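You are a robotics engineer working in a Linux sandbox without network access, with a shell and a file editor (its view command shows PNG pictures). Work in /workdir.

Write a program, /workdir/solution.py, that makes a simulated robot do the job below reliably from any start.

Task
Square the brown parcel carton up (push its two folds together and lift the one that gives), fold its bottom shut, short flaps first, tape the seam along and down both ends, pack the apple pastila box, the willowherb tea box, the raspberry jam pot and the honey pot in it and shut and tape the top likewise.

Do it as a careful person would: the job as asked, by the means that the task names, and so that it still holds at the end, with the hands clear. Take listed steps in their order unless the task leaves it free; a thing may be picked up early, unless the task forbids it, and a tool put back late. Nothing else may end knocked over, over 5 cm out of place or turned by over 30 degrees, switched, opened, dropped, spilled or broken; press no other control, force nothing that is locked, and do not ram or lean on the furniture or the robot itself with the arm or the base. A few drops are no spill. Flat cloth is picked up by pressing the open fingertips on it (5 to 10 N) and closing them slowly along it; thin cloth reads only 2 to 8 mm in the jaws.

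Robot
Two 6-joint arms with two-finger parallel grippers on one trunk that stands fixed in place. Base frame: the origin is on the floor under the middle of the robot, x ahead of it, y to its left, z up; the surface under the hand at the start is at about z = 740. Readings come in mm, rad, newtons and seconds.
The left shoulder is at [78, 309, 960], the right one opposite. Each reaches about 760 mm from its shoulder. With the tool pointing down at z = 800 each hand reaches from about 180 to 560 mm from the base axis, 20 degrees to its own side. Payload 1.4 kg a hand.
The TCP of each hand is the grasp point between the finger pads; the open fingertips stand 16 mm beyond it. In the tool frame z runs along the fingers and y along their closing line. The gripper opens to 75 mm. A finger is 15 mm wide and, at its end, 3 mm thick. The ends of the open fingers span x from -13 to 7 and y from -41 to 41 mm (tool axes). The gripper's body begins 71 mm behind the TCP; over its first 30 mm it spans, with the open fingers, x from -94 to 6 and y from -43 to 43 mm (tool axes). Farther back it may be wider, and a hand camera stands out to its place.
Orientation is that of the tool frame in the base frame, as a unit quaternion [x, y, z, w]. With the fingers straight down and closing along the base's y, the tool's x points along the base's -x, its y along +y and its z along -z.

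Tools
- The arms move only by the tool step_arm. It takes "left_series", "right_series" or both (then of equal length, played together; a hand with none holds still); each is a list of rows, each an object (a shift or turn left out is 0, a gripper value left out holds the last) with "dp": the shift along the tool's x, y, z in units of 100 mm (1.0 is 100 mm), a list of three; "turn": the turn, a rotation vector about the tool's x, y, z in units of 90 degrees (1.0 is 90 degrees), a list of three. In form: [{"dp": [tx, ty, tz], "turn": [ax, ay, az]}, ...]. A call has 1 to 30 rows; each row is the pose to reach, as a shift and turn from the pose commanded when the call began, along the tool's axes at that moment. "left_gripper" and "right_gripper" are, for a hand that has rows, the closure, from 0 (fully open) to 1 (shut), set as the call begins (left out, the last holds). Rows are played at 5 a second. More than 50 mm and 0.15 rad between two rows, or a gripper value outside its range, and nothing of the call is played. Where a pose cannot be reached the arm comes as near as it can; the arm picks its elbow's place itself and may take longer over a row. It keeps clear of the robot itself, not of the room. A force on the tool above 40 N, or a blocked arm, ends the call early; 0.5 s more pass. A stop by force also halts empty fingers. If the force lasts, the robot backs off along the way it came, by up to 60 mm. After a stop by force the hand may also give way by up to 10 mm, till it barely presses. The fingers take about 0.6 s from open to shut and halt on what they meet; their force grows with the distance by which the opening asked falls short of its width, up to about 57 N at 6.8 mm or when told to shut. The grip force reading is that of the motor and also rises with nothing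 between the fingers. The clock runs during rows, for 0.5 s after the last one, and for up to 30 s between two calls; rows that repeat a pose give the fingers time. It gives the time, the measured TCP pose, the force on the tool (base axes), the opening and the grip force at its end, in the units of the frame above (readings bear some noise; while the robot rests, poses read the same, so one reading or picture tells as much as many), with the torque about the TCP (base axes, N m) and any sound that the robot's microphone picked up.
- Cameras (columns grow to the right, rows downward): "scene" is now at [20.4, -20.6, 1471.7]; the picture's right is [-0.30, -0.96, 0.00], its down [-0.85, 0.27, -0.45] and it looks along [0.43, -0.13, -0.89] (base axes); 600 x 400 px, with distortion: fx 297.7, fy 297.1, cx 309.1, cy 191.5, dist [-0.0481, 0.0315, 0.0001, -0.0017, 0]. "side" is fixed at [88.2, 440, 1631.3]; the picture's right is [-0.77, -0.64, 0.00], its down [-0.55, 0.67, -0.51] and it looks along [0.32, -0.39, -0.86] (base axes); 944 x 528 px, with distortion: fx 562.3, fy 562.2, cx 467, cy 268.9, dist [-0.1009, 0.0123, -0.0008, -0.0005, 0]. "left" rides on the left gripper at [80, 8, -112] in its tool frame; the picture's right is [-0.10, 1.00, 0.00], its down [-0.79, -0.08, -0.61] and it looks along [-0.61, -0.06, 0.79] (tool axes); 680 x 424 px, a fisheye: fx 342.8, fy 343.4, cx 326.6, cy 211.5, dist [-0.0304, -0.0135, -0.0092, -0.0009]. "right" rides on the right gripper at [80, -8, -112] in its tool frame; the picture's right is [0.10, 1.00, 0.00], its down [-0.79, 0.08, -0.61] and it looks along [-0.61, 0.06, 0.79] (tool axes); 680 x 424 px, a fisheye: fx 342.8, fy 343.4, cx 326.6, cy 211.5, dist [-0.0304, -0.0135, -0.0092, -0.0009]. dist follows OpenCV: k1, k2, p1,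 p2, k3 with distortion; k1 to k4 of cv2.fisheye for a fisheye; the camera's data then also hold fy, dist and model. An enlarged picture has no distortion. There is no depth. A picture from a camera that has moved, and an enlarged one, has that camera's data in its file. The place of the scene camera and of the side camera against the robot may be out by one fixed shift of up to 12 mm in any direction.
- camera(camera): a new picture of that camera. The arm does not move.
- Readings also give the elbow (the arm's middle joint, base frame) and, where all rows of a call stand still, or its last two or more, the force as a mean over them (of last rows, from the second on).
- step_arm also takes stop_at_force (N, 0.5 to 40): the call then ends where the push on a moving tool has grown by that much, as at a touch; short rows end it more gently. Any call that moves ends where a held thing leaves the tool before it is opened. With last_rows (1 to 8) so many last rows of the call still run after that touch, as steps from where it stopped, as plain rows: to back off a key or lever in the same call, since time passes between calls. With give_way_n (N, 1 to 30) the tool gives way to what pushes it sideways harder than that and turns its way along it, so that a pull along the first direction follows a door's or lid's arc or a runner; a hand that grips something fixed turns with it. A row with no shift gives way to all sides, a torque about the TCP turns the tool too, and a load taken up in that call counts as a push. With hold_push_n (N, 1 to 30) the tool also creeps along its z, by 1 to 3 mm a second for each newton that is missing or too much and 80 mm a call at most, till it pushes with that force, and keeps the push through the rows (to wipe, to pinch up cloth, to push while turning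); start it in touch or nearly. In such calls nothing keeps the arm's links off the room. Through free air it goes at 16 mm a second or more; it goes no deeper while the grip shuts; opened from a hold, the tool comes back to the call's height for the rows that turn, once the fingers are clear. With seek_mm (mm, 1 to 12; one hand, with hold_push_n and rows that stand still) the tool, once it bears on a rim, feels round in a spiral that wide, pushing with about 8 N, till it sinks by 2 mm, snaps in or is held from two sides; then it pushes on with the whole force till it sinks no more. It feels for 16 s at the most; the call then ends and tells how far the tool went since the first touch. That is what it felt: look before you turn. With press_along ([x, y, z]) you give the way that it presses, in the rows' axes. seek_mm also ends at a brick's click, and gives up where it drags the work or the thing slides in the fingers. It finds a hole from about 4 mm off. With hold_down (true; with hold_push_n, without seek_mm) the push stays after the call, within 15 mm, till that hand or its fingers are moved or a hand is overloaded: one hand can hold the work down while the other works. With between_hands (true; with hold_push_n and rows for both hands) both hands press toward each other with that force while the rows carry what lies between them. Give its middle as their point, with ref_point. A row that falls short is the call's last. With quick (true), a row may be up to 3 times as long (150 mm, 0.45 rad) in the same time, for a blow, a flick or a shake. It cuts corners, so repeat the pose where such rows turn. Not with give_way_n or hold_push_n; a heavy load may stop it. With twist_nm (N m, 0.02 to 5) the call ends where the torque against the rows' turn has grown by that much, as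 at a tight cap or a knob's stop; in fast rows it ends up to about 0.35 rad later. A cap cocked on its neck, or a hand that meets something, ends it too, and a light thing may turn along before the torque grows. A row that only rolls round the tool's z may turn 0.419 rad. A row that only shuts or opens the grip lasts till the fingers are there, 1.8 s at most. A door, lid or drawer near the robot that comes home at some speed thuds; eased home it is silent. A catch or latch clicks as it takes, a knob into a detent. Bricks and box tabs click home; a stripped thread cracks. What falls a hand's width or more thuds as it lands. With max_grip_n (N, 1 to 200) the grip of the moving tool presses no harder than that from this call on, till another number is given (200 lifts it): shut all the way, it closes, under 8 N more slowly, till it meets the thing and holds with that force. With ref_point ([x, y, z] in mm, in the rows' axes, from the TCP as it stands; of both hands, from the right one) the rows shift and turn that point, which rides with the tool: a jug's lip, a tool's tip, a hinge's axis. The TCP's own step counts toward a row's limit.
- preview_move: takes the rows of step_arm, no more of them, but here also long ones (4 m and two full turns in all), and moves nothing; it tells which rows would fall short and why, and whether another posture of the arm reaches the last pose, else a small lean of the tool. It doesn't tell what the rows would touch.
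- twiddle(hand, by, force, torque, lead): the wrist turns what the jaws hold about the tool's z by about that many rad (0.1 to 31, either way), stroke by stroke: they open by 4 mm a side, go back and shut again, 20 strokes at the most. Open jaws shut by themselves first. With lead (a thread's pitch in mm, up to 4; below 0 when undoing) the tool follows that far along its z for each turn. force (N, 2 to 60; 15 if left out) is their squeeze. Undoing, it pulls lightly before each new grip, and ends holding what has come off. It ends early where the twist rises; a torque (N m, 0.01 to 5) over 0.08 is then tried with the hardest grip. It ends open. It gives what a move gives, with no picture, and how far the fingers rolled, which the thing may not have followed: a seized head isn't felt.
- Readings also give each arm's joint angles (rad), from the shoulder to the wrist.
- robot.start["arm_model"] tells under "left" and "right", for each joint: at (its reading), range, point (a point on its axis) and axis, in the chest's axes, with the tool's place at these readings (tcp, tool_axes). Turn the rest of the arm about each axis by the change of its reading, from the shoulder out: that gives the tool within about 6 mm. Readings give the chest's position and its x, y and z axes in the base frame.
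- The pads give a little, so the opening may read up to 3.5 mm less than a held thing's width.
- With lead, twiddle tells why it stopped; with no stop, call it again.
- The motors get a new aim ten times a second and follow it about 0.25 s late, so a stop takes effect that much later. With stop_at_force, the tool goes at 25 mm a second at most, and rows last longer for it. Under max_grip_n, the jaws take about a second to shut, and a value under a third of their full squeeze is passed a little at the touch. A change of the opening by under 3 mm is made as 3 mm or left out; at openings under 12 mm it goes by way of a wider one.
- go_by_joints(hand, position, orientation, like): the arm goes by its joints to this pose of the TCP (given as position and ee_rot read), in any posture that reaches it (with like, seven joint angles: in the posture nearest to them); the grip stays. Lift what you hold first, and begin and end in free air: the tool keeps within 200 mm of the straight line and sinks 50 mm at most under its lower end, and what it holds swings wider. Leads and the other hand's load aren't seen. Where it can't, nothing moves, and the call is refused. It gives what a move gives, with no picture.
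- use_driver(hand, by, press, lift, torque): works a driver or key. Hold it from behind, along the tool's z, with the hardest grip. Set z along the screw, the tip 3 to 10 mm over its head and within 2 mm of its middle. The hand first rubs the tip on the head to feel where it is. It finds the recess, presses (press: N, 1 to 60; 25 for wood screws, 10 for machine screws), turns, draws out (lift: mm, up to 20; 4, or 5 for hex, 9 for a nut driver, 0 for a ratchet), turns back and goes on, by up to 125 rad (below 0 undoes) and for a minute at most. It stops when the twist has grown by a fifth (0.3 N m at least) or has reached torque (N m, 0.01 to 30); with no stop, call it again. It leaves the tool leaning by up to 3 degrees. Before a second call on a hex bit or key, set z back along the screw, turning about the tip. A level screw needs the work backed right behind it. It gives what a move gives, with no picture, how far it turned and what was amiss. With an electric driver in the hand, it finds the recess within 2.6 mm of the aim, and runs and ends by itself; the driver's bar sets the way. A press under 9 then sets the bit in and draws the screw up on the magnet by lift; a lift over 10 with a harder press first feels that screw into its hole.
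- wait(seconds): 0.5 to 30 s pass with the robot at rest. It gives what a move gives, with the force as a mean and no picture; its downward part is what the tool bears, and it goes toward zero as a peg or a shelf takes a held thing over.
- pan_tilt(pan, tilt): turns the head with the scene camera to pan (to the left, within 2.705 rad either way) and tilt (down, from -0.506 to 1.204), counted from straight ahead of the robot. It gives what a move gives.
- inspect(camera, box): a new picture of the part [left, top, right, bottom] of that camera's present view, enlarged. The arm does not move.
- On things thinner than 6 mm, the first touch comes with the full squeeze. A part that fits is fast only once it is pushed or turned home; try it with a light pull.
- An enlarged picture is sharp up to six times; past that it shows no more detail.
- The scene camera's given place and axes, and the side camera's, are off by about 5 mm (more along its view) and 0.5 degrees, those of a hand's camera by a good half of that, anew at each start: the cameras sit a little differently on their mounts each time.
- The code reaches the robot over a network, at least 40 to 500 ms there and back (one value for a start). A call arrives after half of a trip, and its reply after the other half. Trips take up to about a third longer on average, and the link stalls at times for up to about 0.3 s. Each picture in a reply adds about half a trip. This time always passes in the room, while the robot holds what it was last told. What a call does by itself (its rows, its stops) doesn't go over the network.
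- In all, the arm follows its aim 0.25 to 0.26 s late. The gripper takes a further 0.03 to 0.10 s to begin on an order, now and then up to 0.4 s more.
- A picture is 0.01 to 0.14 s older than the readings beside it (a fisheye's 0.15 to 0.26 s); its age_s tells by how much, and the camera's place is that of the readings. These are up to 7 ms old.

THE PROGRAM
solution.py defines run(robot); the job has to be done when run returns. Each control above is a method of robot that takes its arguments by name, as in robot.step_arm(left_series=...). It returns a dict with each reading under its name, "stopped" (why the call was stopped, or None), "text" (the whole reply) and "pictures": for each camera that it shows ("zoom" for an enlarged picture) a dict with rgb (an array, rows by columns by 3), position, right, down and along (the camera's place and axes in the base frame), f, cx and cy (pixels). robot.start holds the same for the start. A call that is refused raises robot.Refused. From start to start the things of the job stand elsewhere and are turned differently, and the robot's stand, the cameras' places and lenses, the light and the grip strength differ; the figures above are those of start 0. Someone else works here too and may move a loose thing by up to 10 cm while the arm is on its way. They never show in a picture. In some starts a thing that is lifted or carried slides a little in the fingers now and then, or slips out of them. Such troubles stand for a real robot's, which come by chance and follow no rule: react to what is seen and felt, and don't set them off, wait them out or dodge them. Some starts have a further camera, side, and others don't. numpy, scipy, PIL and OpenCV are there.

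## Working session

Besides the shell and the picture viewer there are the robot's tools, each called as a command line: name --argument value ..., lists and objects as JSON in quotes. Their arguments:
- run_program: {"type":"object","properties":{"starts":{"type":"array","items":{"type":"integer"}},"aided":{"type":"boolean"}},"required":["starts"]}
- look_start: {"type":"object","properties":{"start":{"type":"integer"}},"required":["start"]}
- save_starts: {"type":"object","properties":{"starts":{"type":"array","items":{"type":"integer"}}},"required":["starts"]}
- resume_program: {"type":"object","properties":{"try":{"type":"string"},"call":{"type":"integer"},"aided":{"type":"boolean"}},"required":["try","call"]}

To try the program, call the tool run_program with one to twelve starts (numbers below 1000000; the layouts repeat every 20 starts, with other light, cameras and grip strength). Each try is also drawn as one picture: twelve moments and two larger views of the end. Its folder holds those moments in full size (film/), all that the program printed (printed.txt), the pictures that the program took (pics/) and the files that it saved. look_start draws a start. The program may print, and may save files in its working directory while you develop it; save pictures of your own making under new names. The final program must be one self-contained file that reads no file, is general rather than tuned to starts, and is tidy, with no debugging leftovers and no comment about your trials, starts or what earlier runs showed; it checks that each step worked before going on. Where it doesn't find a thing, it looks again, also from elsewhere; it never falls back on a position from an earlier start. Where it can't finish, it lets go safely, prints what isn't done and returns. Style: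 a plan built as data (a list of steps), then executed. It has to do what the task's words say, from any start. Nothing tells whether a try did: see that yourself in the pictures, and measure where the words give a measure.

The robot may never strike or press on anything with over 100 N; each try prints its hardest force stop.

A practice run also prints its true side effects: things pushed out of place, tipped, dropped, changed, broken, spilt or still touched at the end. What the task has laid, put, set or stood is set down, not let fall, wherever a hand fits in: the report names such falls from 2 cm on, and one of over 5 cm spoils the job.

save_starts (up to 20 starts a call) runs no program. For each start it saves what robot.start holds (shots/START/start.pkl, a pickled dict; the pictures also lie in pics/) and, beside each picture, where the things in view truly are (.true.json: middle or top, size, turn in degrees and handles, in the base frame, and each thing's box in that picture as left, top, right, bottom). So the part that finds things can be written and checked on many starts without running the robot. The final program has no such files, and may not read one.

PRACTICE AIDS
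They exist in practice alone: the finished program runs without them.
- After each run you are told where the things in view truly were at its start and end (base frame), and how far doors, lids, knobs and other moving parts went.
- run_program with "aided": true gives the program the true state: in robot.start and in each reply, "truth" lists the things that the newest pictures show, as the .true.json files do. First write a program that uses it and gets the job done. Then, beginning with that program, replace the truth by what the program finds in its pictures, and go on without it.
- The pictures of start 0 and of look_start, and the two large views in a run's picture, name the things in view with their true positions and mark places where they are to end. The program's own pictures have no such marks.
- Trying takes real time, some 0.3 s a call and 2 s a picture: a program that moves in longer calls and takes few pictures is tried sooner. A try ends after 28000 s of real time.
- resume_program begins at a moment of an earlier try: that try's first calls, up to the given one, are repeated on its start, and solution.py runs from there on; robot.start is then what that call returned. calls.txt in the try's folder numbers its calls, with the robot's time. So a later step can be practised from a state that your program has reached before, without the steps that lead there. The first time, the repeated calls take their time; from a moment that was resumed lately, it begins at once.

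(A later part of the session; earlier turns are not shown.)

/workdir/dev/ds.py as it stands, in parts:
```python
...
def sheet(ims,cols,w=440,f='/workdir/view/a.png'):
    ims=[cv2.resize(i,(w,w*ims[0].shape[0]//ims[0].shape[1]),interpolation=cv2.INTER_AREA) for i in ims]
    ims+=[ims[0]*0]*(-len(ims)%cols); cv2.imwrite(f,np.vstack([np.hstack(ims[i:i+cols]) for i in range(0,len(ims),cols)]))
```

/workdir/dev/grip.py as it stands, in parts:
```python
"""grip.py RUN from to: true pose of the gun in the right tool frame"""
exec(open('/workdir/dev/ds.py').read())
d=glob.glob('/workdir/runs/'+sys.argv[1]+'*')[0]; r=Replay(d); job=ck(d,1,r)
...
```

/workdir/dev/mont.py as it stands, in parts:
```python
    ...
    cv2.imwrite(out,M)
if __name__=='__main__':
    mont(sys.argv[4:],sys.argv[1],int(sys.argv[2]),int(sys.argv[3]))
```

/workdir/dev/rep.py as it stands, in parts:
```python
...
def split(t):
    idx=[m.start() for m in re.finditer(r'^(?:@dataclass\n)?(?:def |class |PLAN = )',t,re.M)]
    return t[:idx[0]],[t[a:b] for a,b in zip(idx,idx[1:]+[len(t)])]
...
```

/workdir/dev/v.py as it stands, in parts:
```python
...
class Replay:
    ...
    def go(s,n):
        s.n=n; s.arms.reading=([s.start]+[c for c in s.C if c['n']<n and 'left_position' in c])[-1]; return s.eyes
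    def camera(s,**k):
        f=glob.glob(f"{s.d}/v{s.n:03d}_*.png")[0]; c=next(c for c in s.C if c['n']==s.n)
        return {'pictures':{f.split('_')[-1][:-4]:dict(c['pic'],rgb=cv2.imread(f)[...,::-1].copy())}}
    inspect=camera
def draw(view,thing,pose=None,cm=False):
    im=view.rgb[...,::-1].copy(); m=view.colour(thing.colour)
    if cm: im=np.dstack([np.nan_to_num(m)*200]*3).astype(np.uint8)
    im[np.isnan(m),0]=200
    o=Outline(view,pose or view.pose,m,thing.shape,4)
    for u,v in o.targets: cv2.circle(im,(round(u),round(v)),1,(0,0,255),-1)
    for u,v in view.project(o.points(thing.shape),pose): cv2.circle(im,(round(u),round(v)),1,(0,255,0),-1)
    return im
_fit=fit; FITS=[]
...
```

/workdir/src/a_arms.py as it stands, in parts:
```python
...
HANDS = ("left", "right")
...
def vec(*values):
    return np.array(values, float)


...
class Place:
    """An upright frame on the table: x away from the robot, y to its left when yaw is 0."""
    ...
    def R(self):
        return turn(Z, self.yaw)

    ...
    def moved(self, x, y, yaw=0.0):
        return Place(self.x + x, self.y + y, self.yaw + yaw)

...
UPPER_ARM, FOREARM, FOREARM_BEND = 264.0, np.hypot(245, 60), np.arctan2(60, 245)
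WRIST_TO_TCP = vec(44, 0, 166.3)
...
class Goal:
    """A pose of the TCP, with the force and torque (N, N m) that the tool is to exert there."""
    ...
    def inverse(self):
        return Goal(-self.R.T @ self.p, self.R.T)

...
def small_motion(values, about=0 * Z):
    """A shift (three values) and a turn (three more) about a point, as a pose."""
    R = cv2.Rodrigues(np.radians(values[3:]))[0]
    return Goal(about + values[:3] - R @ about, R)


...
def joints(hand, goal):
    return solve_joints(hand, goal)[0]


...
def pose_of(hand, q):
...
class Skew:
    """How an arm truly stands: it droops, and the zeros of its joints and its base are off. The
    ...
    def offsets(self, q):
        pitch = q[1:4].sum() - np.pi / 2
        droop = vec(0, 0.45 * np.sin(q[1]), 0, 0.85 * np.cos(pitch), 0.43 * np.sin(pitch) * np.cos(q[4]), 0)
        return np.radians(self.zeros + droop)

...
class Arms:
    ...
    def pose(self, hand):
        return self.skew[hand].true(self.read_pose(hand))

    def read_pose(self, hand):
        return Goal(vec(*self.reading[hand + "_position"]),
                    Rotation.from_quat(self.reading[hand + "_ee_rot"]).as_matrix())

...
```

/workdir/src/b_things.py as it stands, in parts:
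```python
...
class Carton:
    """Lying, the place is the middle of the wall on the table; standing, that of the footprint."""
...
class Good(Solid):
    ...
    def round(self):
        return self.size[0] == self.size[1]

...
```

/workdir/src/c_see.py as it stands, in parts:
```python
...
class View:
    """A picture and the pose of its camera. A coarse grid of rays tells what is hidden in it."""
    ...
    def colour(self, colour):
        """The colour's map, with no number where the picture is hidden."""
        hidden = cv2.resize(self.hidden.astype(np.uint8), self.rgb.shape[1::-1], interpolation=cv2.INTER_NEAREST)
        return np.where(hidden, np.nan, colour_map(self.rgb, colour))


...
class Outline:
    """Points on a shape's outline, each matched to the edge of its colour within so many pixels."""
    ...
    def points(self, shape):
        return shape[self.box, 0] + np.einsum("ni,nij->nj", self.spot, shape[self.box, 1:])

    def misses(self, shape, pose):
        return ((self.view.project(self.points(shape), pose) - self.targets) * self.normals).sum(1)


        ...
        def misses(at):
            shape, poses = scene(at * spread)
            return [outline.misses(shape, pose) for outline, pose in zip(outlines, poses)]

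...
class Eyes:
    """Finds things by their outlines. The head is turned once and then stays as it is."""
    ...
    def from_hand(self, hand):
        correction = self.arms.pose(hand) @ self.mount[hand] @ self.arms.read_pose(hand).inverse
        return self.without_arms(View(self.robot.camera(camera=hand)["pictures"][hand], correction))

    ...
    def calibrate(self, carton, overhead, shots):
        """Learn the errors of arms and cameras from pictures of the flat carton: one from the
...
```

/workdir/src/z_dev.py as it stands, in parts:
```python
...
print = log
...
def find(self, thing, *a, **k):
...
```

```bash
cd /workdir && cat dev/v.py; cat > dev/v2.py <<'EOF'
exec(open('/workdir/dev/ds.py').read())
d=sys.argv[1]
r=Replay(d); T=r.T; r.go(3); r.eyes.overview=View(r.camera()['pictures']['scene'])
c=r.go(4).find(Carton(Place(440,-160))); over=FITS[-1][3][0][0]
shots=[]
for f in sorted(glob.glob(d+'/v0[0-3]*_left.png')+glob.glob(d+'/v0[0-3]*_right.png')):
    n,h=f.split('/v')[-1][:-4].split('_'); r.go(int(n)); shots.append((h,r.arms.read_pose(h),r.eyes.from_hand(h)))
try: c=r.eyes.calibrate(c,over,shots)
except Trouble as t: print(t)
v,ins,fi,a=FITS[-1]
print(c.place,'in',(ins*100).astype(int),'fit',(fi*100).astype(int)); print('  L',v[9:15],v[21:33]); print('  R',v[15:21],v[33:])
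sh,poses=a[2](v); cc=replace(c,place=c.place.moved(*v[:3]))
sheet([draw(vw,cc,p) for vw,p in list(zip(a[0],poses))[1:]],4,480)
EOF
python3 dev/v2.py runs/075_start18
```

```text
import sys, json, glob, pickle, time, numpy as np
exec(''.join(open(f'/workdir/src/{f}.py').read() for f in ('a_arms','b_things','c_see','d_job')))
np.set_printoptions(precision=1,suppress=True,linewidth=200)
class Replay:
    def __init__(s,d):
        s.d=d; s.C=pickle.load(open(d+'/calls.pkl','rb')); s.start=next(c for c in s.C if 'left_position' in c); s.arms=Arms(s); s.eyes=Eyes(s,s.arms)
        s.T={t['name']:t for c in s.C for t in c.get('truth',[])}
    def go(s,n):
        s.n=n; s.arms.reading=([s.start]+[c for c in s.C if c['n']<n and 'left_position' in c])[-1]; return s.eyes
    def camera(s,**k):
        f=glob.glob(f"{s.d}/v{s.n:03d}_*.png")[0]; c=next(c for c in s.C if c['n']==s.n)
        return {'pictures':{f.split('_')[-1][:-4]:dict(c['pic'],rgb=cv2.imread(f)[...,::-1].copy())}}
    inspect=camera
def draw(view,thing,pose=None,cm=False):
    im=view.rgb[...,::-1].copy(); m=view.colour(thing.colour)
    if cm: im=np.dstack([np.nan_to_num(m)*200]*3).astype(np.uint8)
    im[np.isnan(m),0]=200
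    o=Outline(view,pose or view.pose,m,thing.shape,4)
    for u,v in o.targets: cv2.circle(im,(round(u),round(v)),1,(0,0,255),-1)
    for u,v in view.project(o.points(thing.shape),pose): cv2.circle(im,(round(u),round(v)),1,(0,255,0),-1)
    return im
_fit=fit; FITS=[]
def fit(*a,**k): r=_fit(*a,**k); FITS.append(r+(a,)); return r
the pictures of the flat carton do not agree
Place(x=np.float64(457.56722078560625), y=np.float64(-148.04322966463633), yaw=np.float64(11.64451367246707)) in [100  89  83  69  78  84  77  77  73  67  59  61  76  75  75  84  89] fit [100 100 100  99 100 100 100  99  44  57 100 100  19 100  42 100  62]
  L [2.2 2.1 6.  0.1 0.3 0.1] [-0.2 -1.4  1.9 -0.3 -0.1  2.7  0.8  2.7  8.5  0.7  0.1 -0. ]
  R [ 1.1  0.9 -2.2  0.1  0.3 -0. ] [ 0.9 -0.3  2.1  8.  -2.4 -0.8 -1.2 -2.4  8.3 -0.4  0.8  0.1]
```

View /workdir/view/a.png

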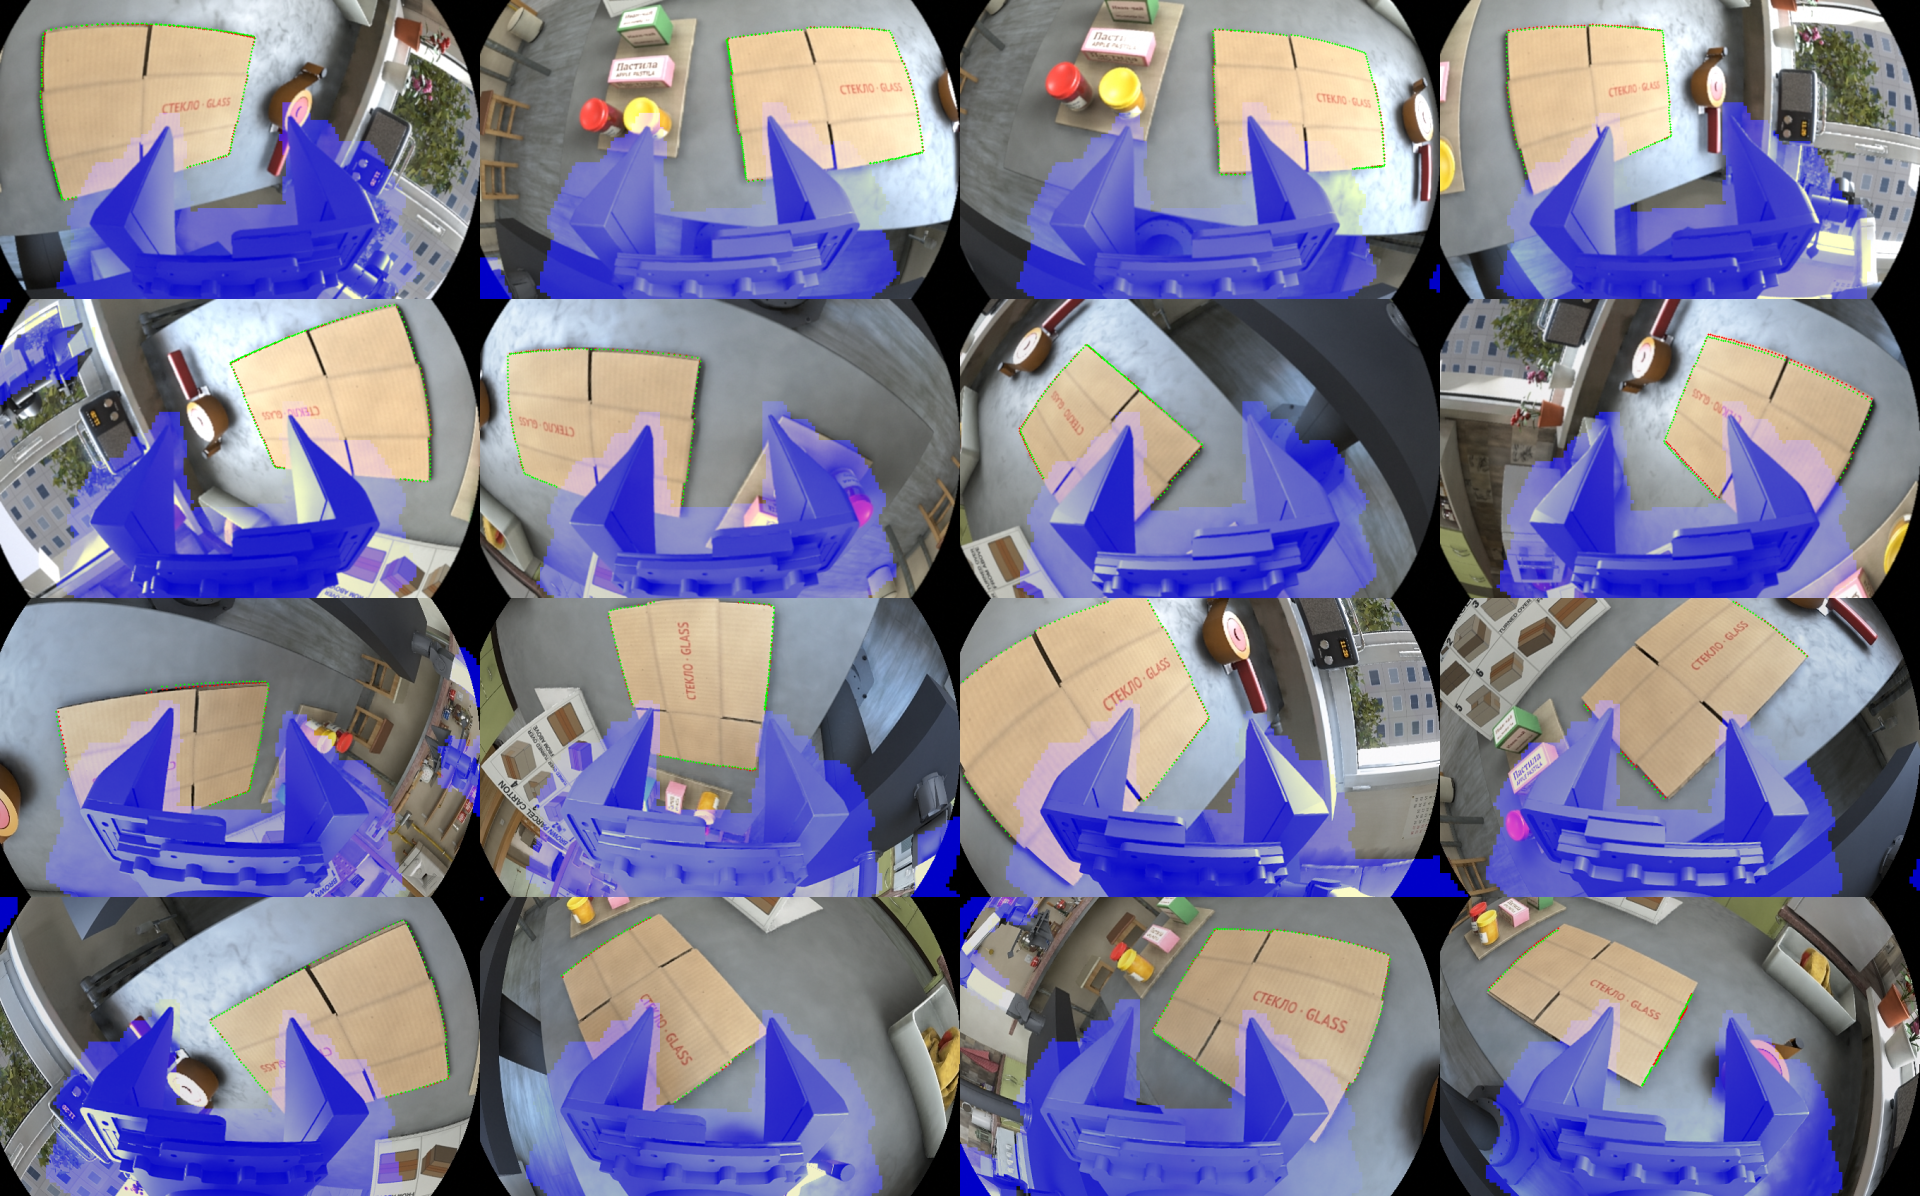

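```bash
cd /workdir && cat > dev/v3.py <<'EOF'
exec(open('/workdir/dev/ds.py').read())
def load(d):
    r=Replay(d); r.go(3); r.eyes.overview=View(r.camera()['pictures']['scene'])
    c=r.go(4).find(Carton(Place(440,-160))); over=FITS[-1][3][0][0]
    shots=[]
    for f in sorted(glob.glob(d+'/v0[0-3]*_left.png')+glob.glob(d+'/v0[0-3]*_right.png')):
        n,h=f.split('/v')[-1][:-4].split('_'); r.go(int(n)); shots.append((h,r.arms.read_pose(h),r.eyes.from_hand(h)))
    return r,c,over,shots
if __name__=='__main__':
  for d in sys.argv[1:]:
    r,c,over,shots=load(d)
    try: c=r.eyes.calibrate(c,over,shots)
    except Trouble as t: print(t)
    v,ins,fi,a=FITS[-1]
    print(d[5:],'fit',np.sort((fi*100).astype(int))[:6],'L',v[21:27],v[29].round(),'R',v[33:39],v[41].round())
EOF
ls -d runs/07[0-5]* | tr '\n' ' '; time python3 dev/v3.py runs/071* runs/072* runs/073* runs/075_start1[6-9]
```

```text
runs/070_start2 runs/071_start2 runs/071_start4 runs/071_start5 runs/072_start4 runs/072_start5 runs/072_start6 runs/072_start7 runs/072_start8 runs/072_start9 runs/073_start10 runs/073_start11 runs/073_start12 runs/073_start13 runs/073_start14 runs/073_start15 runs/074_start10 runs/075_start10 runs/075_start11 runs/075_start16 runs/075_start17 runs/075_start18 runs/075_start19 071_start2 fit [83 87 91 92 97 97] L [ 0.1 -2.2  0.7  2.   1.   0.9] 1.0 R [ 0.4 -0.4  0.8 -0.3  0.2  1.6] 3.0
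071_start4 fit [83 87 92 96 98 98] L [ 0.4 -0.6  1.  -5.1  1.7  2.4] 3.0 R [-0.4 -0.1  0.8 -3.  -1.3  0.3] 5.0
071_start5 fit [67 73 74 82 85 91] L [ 0.3 -1.5  1.7 -2.6  1.3  2.1] 2.0 R [ 0.1 -0.3  0.9 -1.6  1.9 -0.9] 5.0
072_start4 fit [73 86 92 96 99 99] L [ 0.5 -0.6  1.1 -5.1  1.7  2.4] 3.0 R [-0.5 -0.   0.9 -3.  -1.3  0.3] 5.0
072_start5 fit [37 72 75 82 93 95] L [ 0.2 -1.9  1.8 -2.8  1.6  1.7] 5.0 R [ 0.3 -0.3  1.  -1.7  1.9 -0.9] 5.0
072_start6 fit [56 67 87 94 98 99] L [ 0.2 -1.   0.9  1.2  1.1  0.9] 5.0 R [-0.1 -0.1  0.8  3.6 -0.7  1.4] 6.0
072_start7 fit [41 90 94 98 98 99] L [-0.1 -1.2  1.9 -7.5  0.3  0.3] 5.0 R [ 0.7 -0.   0.2 -2.   2.3  4.2] 5.0
072_start8 fit [73 78 96 98 99 99] L [ 0.3 -0.9  2.3 -2.2  1.2 -0.3] 2.0 R [-0.4 -0.   0.4  1.  -0.5  4.3] 2.0
072_start9 fit [56 64 81 96 99 99] L [ 0.4 -1.2  1.2 -3.3  1.7 -4. ] 5.0 R [ 0.1 -0.1  1.1  0.3 -0.  -1.3] 7.0
073_start10 fit [50 95 96 97 98 99] L [ 0.7 -1.   1.6  0.2  3.4 -1.4] 4.0 R [-0.4 -0.5  1.5  0.9 -0.5  0.3] 5.0
073_start11 fit [79 97 99 99 99 99] L [-0.4 -1.7  1.2 -3.4 -2.1  4.3] -1.0 R [ 0.4 -0.6  0.5  0.4  1.7  2.6] 3.0Traceback (most recent call last):
  File "/workdir/dev/v3.py", line 12, in <module>
    try: c=r.eyes.calibrate(c,over,shots)
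           ~~~~~~~~~~~~~~~~^^^^^^^^^^^^^^
  File "<string>", line 793, in calibrate
AttributeError: 'NoneType' object has no attribute 'colour'

real	0m32.315s
user	0m40.180s
sys	0m1.695s
```

```bash
cd /workdir && cat > dev/v3.py <<'EOF'
exec(open('/workdir/dev/ds.py').read())
def load(d):
    r=Replay(d); r.go(3); r.eyes.overview=View(r.camera()['pictures']['scene'])
    fs=sorted(glob.glob(d+'/v0*_left.png')+glob.glob(d+'/v0*_right.png'))[:16]
    n0=int(fs[0].split('/v')[-1][:3]); nz=max(int(f.split('/v')[-1][:3]) for f in glob.glob(d+'/v00*_zoom.png') if int(f.split('/v')[-1][:3])<n0)
    c=r.go(nz).find(Carton(Place(440,-160))); over=FITS[-1][3][0][0]
    shots=[]
    for f in fs:
        n,h=f.split('/v')[-1][:-4].split('_'); r.go(int(n)); shots.append((h,r.arms.read_pose(h),r.eyes.from_hand(h)))
    return r,c,over,shots
out={}
for d in sys.argv[1:]:
    r,c,over,shots=load(d)
    try: r.eyes.calibrate(c,over,shots)
    except Trouble as t: print(t)
    v,ins,fi,a=FITS[-1]
    sh,poses=a[2](v)
    # free pose per view -> edge targets
    data=[]
    for (h,read,vw),p in zip(shots,poses[1:]):
        by,_,f2=_fit([vw],'brown',lambda by:(sh,[p@small_motion(by)]),vec(3,3,3,1,1,1),(10,6,4,3))
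        o=Outline(vw,p@small_motion(by),vw.colour('brown'),sh,3)
        keep=np.abs(o.misses(sh,p@small_motion(by)))<1.5
        data.append(dict(h=h,read=(read.p,read.R),cam=(vw.pose.p,vw.pose.R),pts=o.points(sh)[keep],tg=o.targets[keep],nr=o.normals[keep],focus=vw.focus,centre=vw.centre,fish=vw.fisheye,by=by))
    out[d]=dict(v=v,data=data)
    print(d[5:],'fit',np.sort((fi*100).astype(int))[:6],'L',v[21:27],v[29].round(),'R',v[33:39],v[41].round())
pickle.dump(out,open('/workdir/view/cal.pkl','wb'))
EOF
time python3 dev/v3.py runs/071_start2 runs/072* runs/073* runs/075_start1[6-9] | tail -11
```

```text
073_start10 fit [50 95 96 97 98 99] L [ 0.7 -1.   1.6  0.2  3.4 -1.4] 4.0 R [-0.4 -0.5  1.5  0.9 -0.5  0.3] 5.0
073_start11 fit [79 97 99 99 99 99] L [-0.4 -1.7  1.2 -3.4 -2.1  4.3] -1.0 R [ 0.4 -0.6  0.5  0.4  1.7  2.6] 3.0
073_start12 fit [66 73 82 95 98 99] L [-0.1 -0.5  2.5  1.9  0.5  1.7] 1.0 R [-0.1 -0.3  0.2  1.7  0.1  2.1] 1.0
073_start13 fit [86 89 94 95 95 95] L [-0.3 -0.9  2.  -0.9 -2.1  1.4] 1.0 R [-0.3 -0.2  0.4 -1.4 -1.5  0.5] 3.0
073_start14 fit [41 86 94 98 99 99] L [-0.  -1.   2.2  0.8  1.5 -0.3] 3.0 R [0.4 0.2 0.4 1.2 1.7 1.8] 3.0
073_start15 fit [34 65 98 98 99 99] L [-0.1 -0.9  2.  -1.   0.8 -6.2] 5.0 R [ 0.4  0.8  1.5 -3.2  1.1  3.5] 6.0
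075_start16 fit [83 86 91 94 94 98] L [ 0.4 -1.1  3.1 -0.   0.1  0.1] 1.0 R [-0.5 -0.2  1.  -1.4 -1.3 -2.2] 3.0
075_start17 fit [54 76 98 99 99 99] L [ 0.  -0.6  1.6 -2.5  1.2 -0.9] 4.0 R [ 0.1  0.2  0.9  1.1  1.5 -0.7] 5.0
the pictures of the flat carton do not agree
075_start18 fit [19 42 44 57 62 99] L [-0.2 -1.4  1.9 -0.3 -0.1  2.7] 9.0 R [ 0.9 -0.3  2.1  8.  -2.4 -0.8] 8.0
075_start19 fit [69 81 84 89 91 94] L [ 0.5 -0.8  3.8 -0.8  0.2  0.6] 4.0 R [-0.6 -0.2  0.5  0.2 -1.2 -1.2] 4.0
real	1m8.268s
user	1m18.967s
sys	0m3.638s
```

```bash
cd /workdir && cat > dev/v4.py <<'EOF'
exec(open('/workdir/dev/v.py').read())
from scipy.optimize import least_squares
out=pickle.load(open('/workdir/view/cal.pkl','rb'))
def proj(D,pose):
    v=View.__new__(View); v.focus,v.centre,v.fisheye=D['focus'],D['centre'],D['fish']; return v.project
def grav(h,q):
    # gravity torque from point masses by finite differences of potential
    def U(q):
        droop=q[1]+q[2]-np.pi/2; ze=UPPER_ARM*np.cos(q[1]); zc=ze+FOREARM*np.sin(FOREARM_BEND-droop); P=pose_of(h,q)
        zw=(P.p-P.R@WRIST_TO_TCP)[2]-960
        return 9.81e-3*(1.2*ze/2+0.85*(ze+zc)/2+0.46*(zc+zw)/2+0.35*zw+0.75*((P.p+P.R@vec(-44,0,-100))[2])+0.1*(P.p+P.R@vec(70,0,-115))[2])
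    return -np.array([(U(q+1e-5*e)-U(q))/1e-5 for e in np.eye(6)])
MODELS={
 'base':[],
 'sag1':[('sag',[1,2,3,4,5])],
 'sag5':[('sag',[j]) for j in range(1,6)],
 'sag2':[('sag',[1,2]),('sag',[3,4,5])],
 'lash':[('lash',[j]) for j in (1,3,4,5)],
 'lash1':[('lash',[1,2,3,4,5])],
 'sag2lash1':[('sag',[1,2]),('sag',[3,4,5]),('lash',[1,2,3,4,5])],
 'gain':[('gain',[j]) for j in range(6)],
 'sag2gain':[('sag',[1,2]),('sag',[3,4,5])]+[('gain',[j]) for j in range(6)],
}
def solve(R,h,model,own):
    data=[D for D in R['data'] if D['h']==h]
    for D in data: D['q']=joints(h,Goal(*D['read'])); D['g']=grav(h,D['q']); D['rel']=Goal(*D['read']).inverse@Goal(*D['cam']); D['pr']=proj(D,None)
    sp=np.r_[Eyes.MOUNT_SPREAD,Eyes.SKEW_SPREAD,[1.0]*len(model)]
    def res(x,prior=True):
        v=x*sp; sk=Skew(h,v[6:18]); m=small_motion(v[:6]); o=[]
        for D in data:
            dq=sk.offsets(D['q']) if own else np.radians(sk.zeros)
            for (kind,js),k in zip(model,v[18:]):
                f={'sag':D['g']/vec(1,8,8,1.5,1.5,1.5),'lash':np.tanh(D['g']/0.05)*0.5,'gain':D['q']-vec(0,.5,1.5,.8,1.57,0)}[kind]
                dq=dq+np.radians(k*f*np.isin(range(6),js))
            P=sk.base@pose_of(h,D['q']+dq)@m@D['rel']
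            o.append(((D['pr'](D['pts'],P)-D['tg'])*D['nr']).sum(1))
        return np.r_[np.concatenate(o)/3,x] if prior else np.concatenate(o)
    s=least_squares(res,np.zeros(len(sp)),method='lm',max_nfev=200)
    return np.sqrt((res(s.x,False)**2).mean()),s.x*sp
if __name__=='__main__':
  np.set_printoptions(precision=2)
  for d in ['runs/075_start18','runs/072_start5','runs/073_start15','runs/072_start9','runs/075_start19']:
    for h in HANDS:
        print(d[5:],h,' '.join(f"{m}:{solve(out[d],h,MODELS[m],not m.startswith('sag'))[0]:.2f}" for m in MODELS), solve(out[d],h,MODELS['sag2lash1'],False)[1][18:])
EOF
time python3 dev/v4.py
```

```text
075_start18 left base:1.03 sag1:0.88 sag5:0.81 sag2:0.88 lash:0.94 lash1:0.95 sag2lash1:0.77 gain:0.81 sag2gain:0.78 [-0.2  -0.09  0.59]
075_start18 right base:2.28 sag1:2.27 sag5:1.97 sag2:2.22 lash:2.28 lash1:2.28 sag2lash1:2.23 gain:2.04 sag2gain:2.03 [-0.92  0.19  0.37]
072_start5 left base:0.77 sag1:0.67 sag5:0.61 sag2:0.67 lash:0.60 lash1:0.64 sag2lash1:0.52 gain:0.59 sag2gain:0.52 [-0.03 -0.18  0.79]
072_start5 right base:0.82 sag1:0.75 sag5:0.78 sag2:0.75 lash:0.77 lash1:0.82 sag2lash1:0.68 gain:0.67 sag2gain:0.65 [ 0.51 -1.    0.63]
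073_start15 left base:1.24 sag1:1.06 sag5:1.03 sag2:1.06 lash:0.99 lash1:1.02 sag2lash1:0.81 gain:0.98 sag2gain:0.95 [-0.08 -0.85  0.97]
073_start15 right base:0.75 sag1:0.71 sag5:0.66 sag2:0.70 lash:0.68 lash1:0.75 sag2lash1:0.64 gain:0.65 sag2gain:0.63 [ 0.18 -0.52  0.5 ]
072_start9 left base:1.10 sag1:0.95 sag5:0.87 sag2:0.95 lash:0.97 lash1:0.99 sag2lash1:0.81 gain:0.86 sag2gain:0.82 [-0.06 -0.27  0.8 ]
072_start9 right base:0.69 sag1:0.62 sag5:0.62 sag2:0.62 lash:0.64 lash1:0.69 sag2lash1:0.57 gain:0.60 sag2gain:0.57 [ 0.32 -0.64  0.51]
075_start19 left base:1.06 sag1:0.91 sag5:0.87 sag2:0.91 lash:0.98 lash1:0.99 sag2lash1:0.82 gain:0.82 sag2gain:0.80 [-0.25 -0.16  0.58]
075_start19 right base:0.79 sag1:0.76 sag5:0.70 sag2:0.75 lash:0.71 lash1:0.79 sag2lash1:0.64 gain:0.68 sag2gain:0.64 [ 0.25 -0.56  0.55]
real	0m25.371s
user	0m25.235s
sys	0m0.074s
```

```bash
cd /workdir && cat > dev/v5.py <<'EOF'
__name__='x'
exec(open('/workdir/dev/v4.py').read().replace("exec(open('/workdir/dev/v.py').read())","__name__='__main__';exec(open('/workdir/dev/v.py').read());__name__='x'"))
np.set_printoptions(precision=2)
for d,h in (('runs/075_start18','right'),('runs/072_start7','left')):
  R=out[d]; print(solve(R,h,MODELS['lash1'],False))
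  for D in R['data']:
    if D['h']==h: print(np.degrees(D['q']).round(), D['g'].round(2), D['by'], len(D['pts']))
EOF
python3 dev/v5.py; grep -m22 -E '^\[' runs/075_start18/log.txt | tail -11
```

```text
(np.float64(2.260590378385198), array([ 3.73,  0.58, -3.8 , -0.43, -0.14, -0.01,  1.79, -0.92,  2.6 ,  7.28, -3.07,  0.39, -3.4 , -2.  ,  5.87, -1.22,  0.32,  0.11,  0.34]))
[-10.  17. 100.  74.  66. -27.] [-0.    6.98  4.67 -0.37  0.17 -0.05] [-2.52 -8.34 -7.12 -0.9   0.25  0.16] 116
[ -14.   -1.  107.   54.   77. -104.] [-0.    5.55  5.7   0.55  0.01  0.04] [ 3.01 -3.02  1.16 -0.25 -0.29 -0.44] 146
[ 47.  44.  92.  76. 145. -94.] [-0.    9.3   3.73 -0.65 -0.43 -0.06] [-4.14 -0.81 -1.34 -0.25  0.69  0.25] 109
[ 65.   1. 127.  37. 142. -72.] [-0.    5.11  4.97  0.28 -0.48  0.05] [-0.12 10.81 -6.26 -0.32  1.01  0.28] 133
[ 27.  17. 100.  74. 112.  69.] [-0.    7.    4.68 -0.34 -0.1   0.03] [ 1.26 -0.   -0.49 -0.04 -0.18 -0.13] 132
[-33.  48.  68.  69.  38.  82.] [-0.   10.93  4.93 -0.12  0.49 -0.  ] [-1.52  2.3  -1.67 -0.17 -0.79 -0.84] 51
[-41.  31. 121.  60.  29.  94.] [-0.    6.93  2.8  -0.63  0.45  0.06] [ 1.77  4.85  1.15  0.6  -0.13 -0.46] 151
[-58.   3. 142.  14.  25.  91.] [-0.    4.68  4.31  0.42  0.5  -0.04] [-1.39  1.41  0.34 -0.6  -0.25  0.03] 131
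(np.float64(0.734776730357797), array([-1.95, -0.35,  3.78,  0.06,  0.12,  0.02, -0.37, -0.66,  0.67, -6.56, -0.  ,  0.4 ,  4.33,  1.18,  0.39, -0.17, -0.17, -0.02,  0.54]))
[-44.  49.  52.  36. 105.  97.] [-0.   12.32  6.23  1.07 -0.02 -0.08] [-1.78  0.22 -1.38  0.07  0.48  0.08] 206
[-71.  35.  77.  63.  46. 102.] [-0.    9.85  5.24  0.13  0.45  0.01] [ 4.75  4.25 -3.63  0.52 -0.64  0.3 ] 261
[-73.  26.  99.  46.  46.  91.] [-0.    8.54  5.06  0.23  0.45 -0.02] [ 4.71  5.9  -2.16  0.76 -0.6   0.34] 145
[-49.  12. 114.  -6.  96. 103.] [-0.    7.84  6.14  1.38  0.03 -0.1 ] [-0.16  0.53  1.32 -0.08  0.12  0.08] 133
[-40.  49.  49.  52. 132. -38.] [-0.   11.82  5.74  0.61 -0.36  0.09] [ 1.06  0.67  2.22  0.44 -0.4   0.23] 139
[-42.  43.  69.  65. 102. -70.] [-0.   10.61  5.16  0.04 -0.21  0.01] [-2.92  0.74 -1.93 -0.01  0.23  0.32] 152
[-29.  30.  99.  44. 143. -89.] [-0.    8.81  4.8   0.14 -0.49  0.01] [-2.32  2.48  0.4   0.32  0.26  0.23] 185
[-30.  42.  84.   7. 146. -87.] [-0.   11.12  5.69  0.91 -0.35  0.08] [-0.68  2.71  1.4  -0.2  -0.33  0.13] 129
[22] look_around:927 R(327,-292,920) e(-1,0,0) F(-3,1,0) o75 | c(459,-155,742) y11 t0
[24] look_around:927 R(412,-387,969) e(-1,1,-2) F(1,1,1) o75 | c(459,-155,742) y11 t0
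[26] look_around:927 R(423,-167,891) e(-1,-1,0) F(0,-1,0) o75 | c(459,-155,742) y11 t0
[28] look_around:927 R(331,-120,967) e(1,-2,2) F(1,1,0) o75 | c(459,-155,742) y11 t0
[30] look_around:927 R(321,-201,904) e(-1,0,0) F(-1,-1,-1) o75 | c(459,-155,742) y11 t0
[32] look_around:927 R(526,-401,929) e(-1,-1,0) F(-1,1,0) o75 | c(459,-155,742) y11 t0
[34] look_around:927 R(375,-335,889) e(-2,1,-1) F(1,-2,-1) o75 | c(459,-155,742) y11 t0
[36] look_around:927 R(355,-426,954) e(-1,0,0) F(1,0,0) o75 | c(459,-155,742) y11 t0
[38] park:867 R(190,-572,975) e(-1,1,1) F(-2,2,-1) o75 | c(459,-155,742) y11 t0
[39] . see carton (458,-148,12) err(-1,7,1) k2 f(0,0,0,0) 1.0/1.00
[41] . see carton (458,-148,12) err(-1,7,1) k2 f(0,0,0,0) 1.0/1.00 1.0/0.26 1.0/0.26 1.0/1.00 1.0/1.00 1.0/1.00 1.0/0.47 1.0/0.47 1.0/0.47 1.0/0.47 1.0/0.47 1.0/0.40 1.0/0.32 1.0/0.13
```

```bash
cd /workdir && cat >> dev/v2.py <<'EOF'
sheet([draw(a[0][k],cc,poses[k],cm) for k in (9,12,13) for cm in (False,True)],2,680)
EOF
python3 dev/v2.py runs/075_start18 >/dev/null
```

```text
(no output)
```

View /workdir/view/a.png

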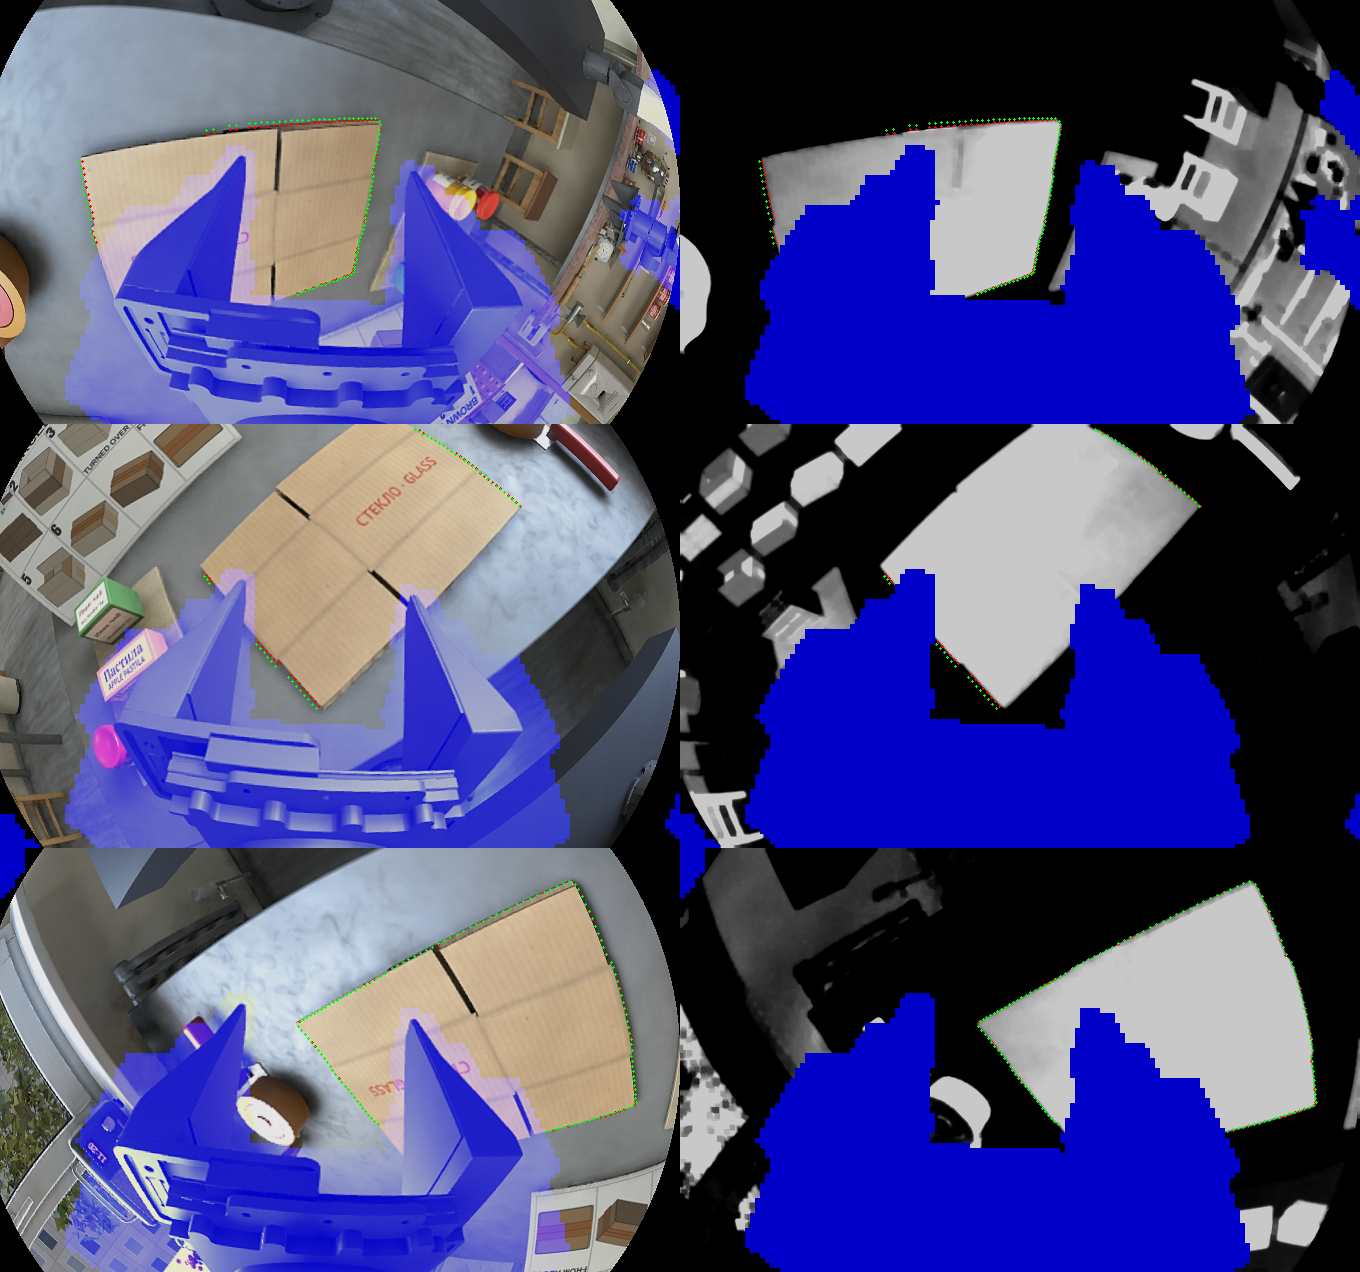

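```bash
cd /workdir && cat > dev/v5.py <<'EOF'
exec(open('/workdir/dev/v4.py').read().replace("exec(open('/workdir/dev/v.py').read())","__name__='__main__';exec(open('/workdir/dev/v.py').read());__name__='x'"))
np.set_printoptions(precision=1)
M0,S0=Eyes.MOUNT_SPREAD.copy(),Eyes.SKEW_SPREAD.copy()
for d,h in (('runs/075_start18','right'),('runs/072_start7','left'),('runs/072_start4','left')):
  R=out[d]
  for name,m,s in (('as is',1,1),('mount',10,1),('zeros',1,np.r_[[10]*6,[1]*6]),('bshift',1,np.r_[[1]*6,[10]*3,[1]*3]),('brot',1,np.r_[[1]*9,[10]*3]),('all',10,10)):
    Eyes.MOUNT_SPREAD,Eyes.SKEW_SPREAD=M0*m,S0*s
    e,x=solve(R,h,MODELS['sag2lash1'],False); print(d[5:],name,f'{e:.2f}',x)
EOF
python3 dev/v5.py
```

```text
075_start18 as is 2.23 [ 3.3  0.1 -2.3 -0.5  0.  -0.   1.8 -0.1  2.6  7.7 -3.1  0.3 -7.4 -2.4  3.3 -1.3  0.5  0.1 -0.9  0.2  0.4]
075_start18 mount 2.23 [ 3.3 -0.6 -2.6 -0.6 -0.  -0.4  1.8 -0.1  2.5  7.8 -3.1  0.6 -7.1 -2.2  3.2 -1.3  0.5  0.1 -0.9  0.1  0.4]
075_start18 zeros 2.21 [ 3.3  0.6 -2.8 -0.4  0.1 -0.   2.  -0.7  3.4  7.  -3.1  0.4 -7.8 -3.1  3.6 -1.2  0.9  0.  -0.7  0.6  0.1]
075_start18 bshift 2.21 [ 3.   0.1 -1.8 -0.5  0.1  0.   1.7  0.2  2.7  7.7 -3.1  0.2 -9.6 -2.7  2.  -1.3  0.5  0.1 -1.2  0.5  0.3]
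075_start18 brot 2.22 [ 3.3  0.1 -1.9 -0.5  0.  -0.   0.3 -0.   2.5  7.8 -3.2  0.4 -7.2 -2.   4.1 -1.5  0.6  1.7 -1.   0.2  0.4]
075_start18 all 2.18 [  2.8   0.1  -1.8  -0.5   0.3  -0.    1.8   0.2   3.6   7.   -3.2   0.3 -11.8  -2.8   1.6  -1.5   1.    0.1  -1.3   1.2  -0.1]
072_start7 as is 0.72 [-1.8 -0.4  1.9  0.1  0.1  0.  -0.4 -0.3  0.7 -6.4 -0.   0.3  4.   0.2 -1.1 -0.2 -0.2 -0.  -0.1 -0.3  0.6]
072_start7 mount 0.72 [-2.  -0.1  2.3  0.1  0.2  0.3 -0.4 -0.3  0.6 -6.5 -0.   0.   4.   0.4 -0.9 -0.1 -0.2 -0.  -0.1 -0.2  0.6]
072_start7 zeros 0.71 [-2.  -0.2  1.4  0.2  0.1 -0.  -0.5 -1.2  1.1 -6.5 -0.1  0.3  4.6 -0.7 -0.1 -0.  -0.  -0.   0.1 -0.4  0.6]
072_start7 bshift 0.71 [-1.7 -0.3  1.8  0.1  0.1  0.  -0.5 -0.3  0.6 -6.5 -0.1  0.3  5.2  0.2 -0.8 -0.2 -0.2 -0.  -0.1 -0.3  0.6]
072_start7 brot 0.72 [-1.8 -0.4  1.7  0.1  0.1  0.  -0.1 -0.2  0.6 -6.5 -0.1  0.3  4.3  0.1 -1.6 -0.3 -0.3 -0.4 -0.1 -0.3  0.6]
072_start7 all 0.70 [-2.  -0.   1.3  0.2  0.2  0.  -0.6 -1.7  1.1 -6.6 -0.1  0.3  6.4 -0.9  1.2  0.1  0.2 -0.   0.2 -0.5  0.6]
072_start4 as is 0.73 [ 0.5 -0.5  0.2  0.  -0.1  0.1  0.  -0.2  0.  -4.   1.7  2.  10.5  1.  -2.3 -0.1 -0.5  0.  -0.2 -0.3  0.4]
072_start4 mount 0.73 [ 0.6  0.6  0.5  0.  -0.1  1.5  0.  -0.2  0.  -4.   1.7  0.6 10.5  0.2 -2.2 -0.1 -0.5  0.  -0.2 -0.3  0.4]
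072_start4 zeros 0.73 [ 0.5 -0.4  0.2  0.  -0.1  0.   0.  -0.8  0.2 -3.9  1.7  2.1 10.8  0.6 -1.7 -0.1 -0.4 -0.  -0.1 -0.3  0.4]
072_start4 bshift 0.71 [ 0.8 -0.4  0.   0.1 -0.1  0.  -0.2 -0.4 -0.1 -4.   1.7  1.9 13.5  1.  -1.7 -0.2 -0.4 -0.  -0.1 -0.4  0.6]
072_start4 brot 0.73 [ 0.6 -0.5  0.1  0.  -0.1  0.1  0.  -0.1 -0.  -4.   1.7  2.  10.6  0.8 -2.8 -0.3 -0.6  0.  -0.2 -0.3  0.4]
072_start4 all 0.70 [ 0.9 -0.3 -0.3  0.1 -0.1  0.  -0.2 -1.   0.1 -3.9  1.7  2.  14.2  0.2 -1.3 -0.2 -0.3 -0.  -0.  -0.5  0.6]
```

```bash
cd /workdir && cat > dev/v5.py <<'EOF'
exec(open('/workdir/dev/v4.py').read().replace("exec(open('/workdir/dev/v.py').read())","__name__='__main__';exec(open('/workdir/dev/v.py').read());__name__='x'"))
np.set_printoptions(precision=1)
for d,h in (('runs/075_start18','right'),('runs/075_start18','left'),('runs/072_start7','left'),('runs/073_start15','left')):
  R=out[d]; e,x=solve(R,h,[],True); print(d,h,[ (D['rel'].p-R['data'][0 if h=='left' else 15]['rel'].p).round(1).tolist() for D in R['data'] if D['h']==h])
  full=R['data']; o=[]
  for k,D in enumerate(full):
    if D['h']==h:
        R['data']=[E for E in full if E is not D]; e,x=solve(R,h,[],True); o.append(f'{e:.2f}({x[9]:.1f})')
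  R['data']=full; print('  leave one out',*o)
C=pickle.load(open('runs/075_start18/calls.pkl','rb'))
for c in C[20:30]: print(c['n'],c['call'],c.get('clock'),c.get('pic',{}).get('age_s'),c.get('right_joint angles'))
EOF
python3 dev/v5.py; sed -n 20,32p runs/075_start18/calls.txt | cut -c1-150
```

```text
runs/075_start18 right [[-1.2, -0.5, -1.1], [-0.3, -0.4, -1.3], [-1.4, -1.7, 0.7], [0.0, -0.5, -0.3], [-0.5, 0.4, -1.3], [-1.7, 0.6, 1.3], [-0.8, 0.3, 0.2], [0.0, 0.0, 0.0]]
  leave one out 2.32(7.2) 2.38(8.5) 2.21(6.2) 1.22(8.0) 2.18(6.7) 2.34(7.0) 1.91(7.4) 2.10(6.4)
runs/075_start18 left [[0.0, 0.0, 0.0], [-1.3, 3.5, -0.1], [-0.9, 3.6, -0.9], [-0.2, 1.4, -1.7], [-0.7, 4.4, -1.4], [-1.3, 3.0, -1.1], [-1.1, 2.4, -0.9], [-1.8, 3.4, -0.7]]
  leave one out 0.91(1.7) 1.09(0.9) 1.05(1.0) 0.94(1.1) 0.74(0.4) 1.05(1.1) 0.98(1.3) 0.71(-0.3)
runs/072_start7 left [[0.0, 0.0, 0.0], [-1.7, 4.1, -0.6], [-0.8, 3.3, -1.2], [-0.8, 1.3, -1.6], [-0.5, 4.2, -1.3], [-1.7, 3.0, -1.0], [-1.6, 3.0, -1.3], [-2.1, 3.7, -1.2]]
  leave one out 0.87(-6.0) 1.08(-6.5) 1.01(-6.4) 0.93(-6.3) 0.73(-6.9) 1.04(-6.4) 1.03(-6.0) 0.73(-7.6)
runs/073_start15 left [[0.0, 0.0, 0.0], [-1.4, 4.0, -0.5], [-0.5, 2.9, -1.0], [-0.5, 1.8, -1.6], [-0.5, 4.1, -1.4], [-0.9, 2.8, -1.0], [-0.9, 2.6, -1.2], [-1.8, 3.6, -1.0]]
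  leave one out 0.92(1.8) 1.31(0.6) 1.28(0.7) 1.09(1.2) 0.90(-0.6) 1.24(0.9) 1.14(1.2) 0.90(-1.0)
21 step_arm 43.0 None [-1.124, 0.129, 0.0, 1.639, 1.199, 1.571, 0.009]
22 step_arm 46.8 None [-0.176, 0.291, 0.0, 1.735, 1.29, 1.155, -0.476]
23 camera None 0.198 None
24 step_arm 51.0 None [-0.237, -0.017, 0.0, 1.874, 0.951, 1.349, -1.824]
25 camera None 0.195 None
26 step_arm 55.7 None [0.82, 0.764, 0.0, 1.606, 1.321, 2.529, -1.639]
27 camera None 0.19 None
28 step_arm 59.3 None [1.133, 0.017, 0.0, 2.222, 0.654, 2.48, -1.262]
29 camera None 0.203 None
30 step_arm 65.7 None [0.471, 0.291, 0.0, 1.752, 1.29, 1.955, 1.199]
20 38.0 s camera
21 43.0 s step_arm
22 46.8 s step_arm
23 47.1 s camera
24 51.0 s step_arm
25 51.3 s camera
26 55.7 s step_arm
27 56.0 s camera
28 59.3 s step_arm
29 59.6 s camera
30 65.7 s step_arm
31 66.1 s camera
32 70.7 s step_arm
```

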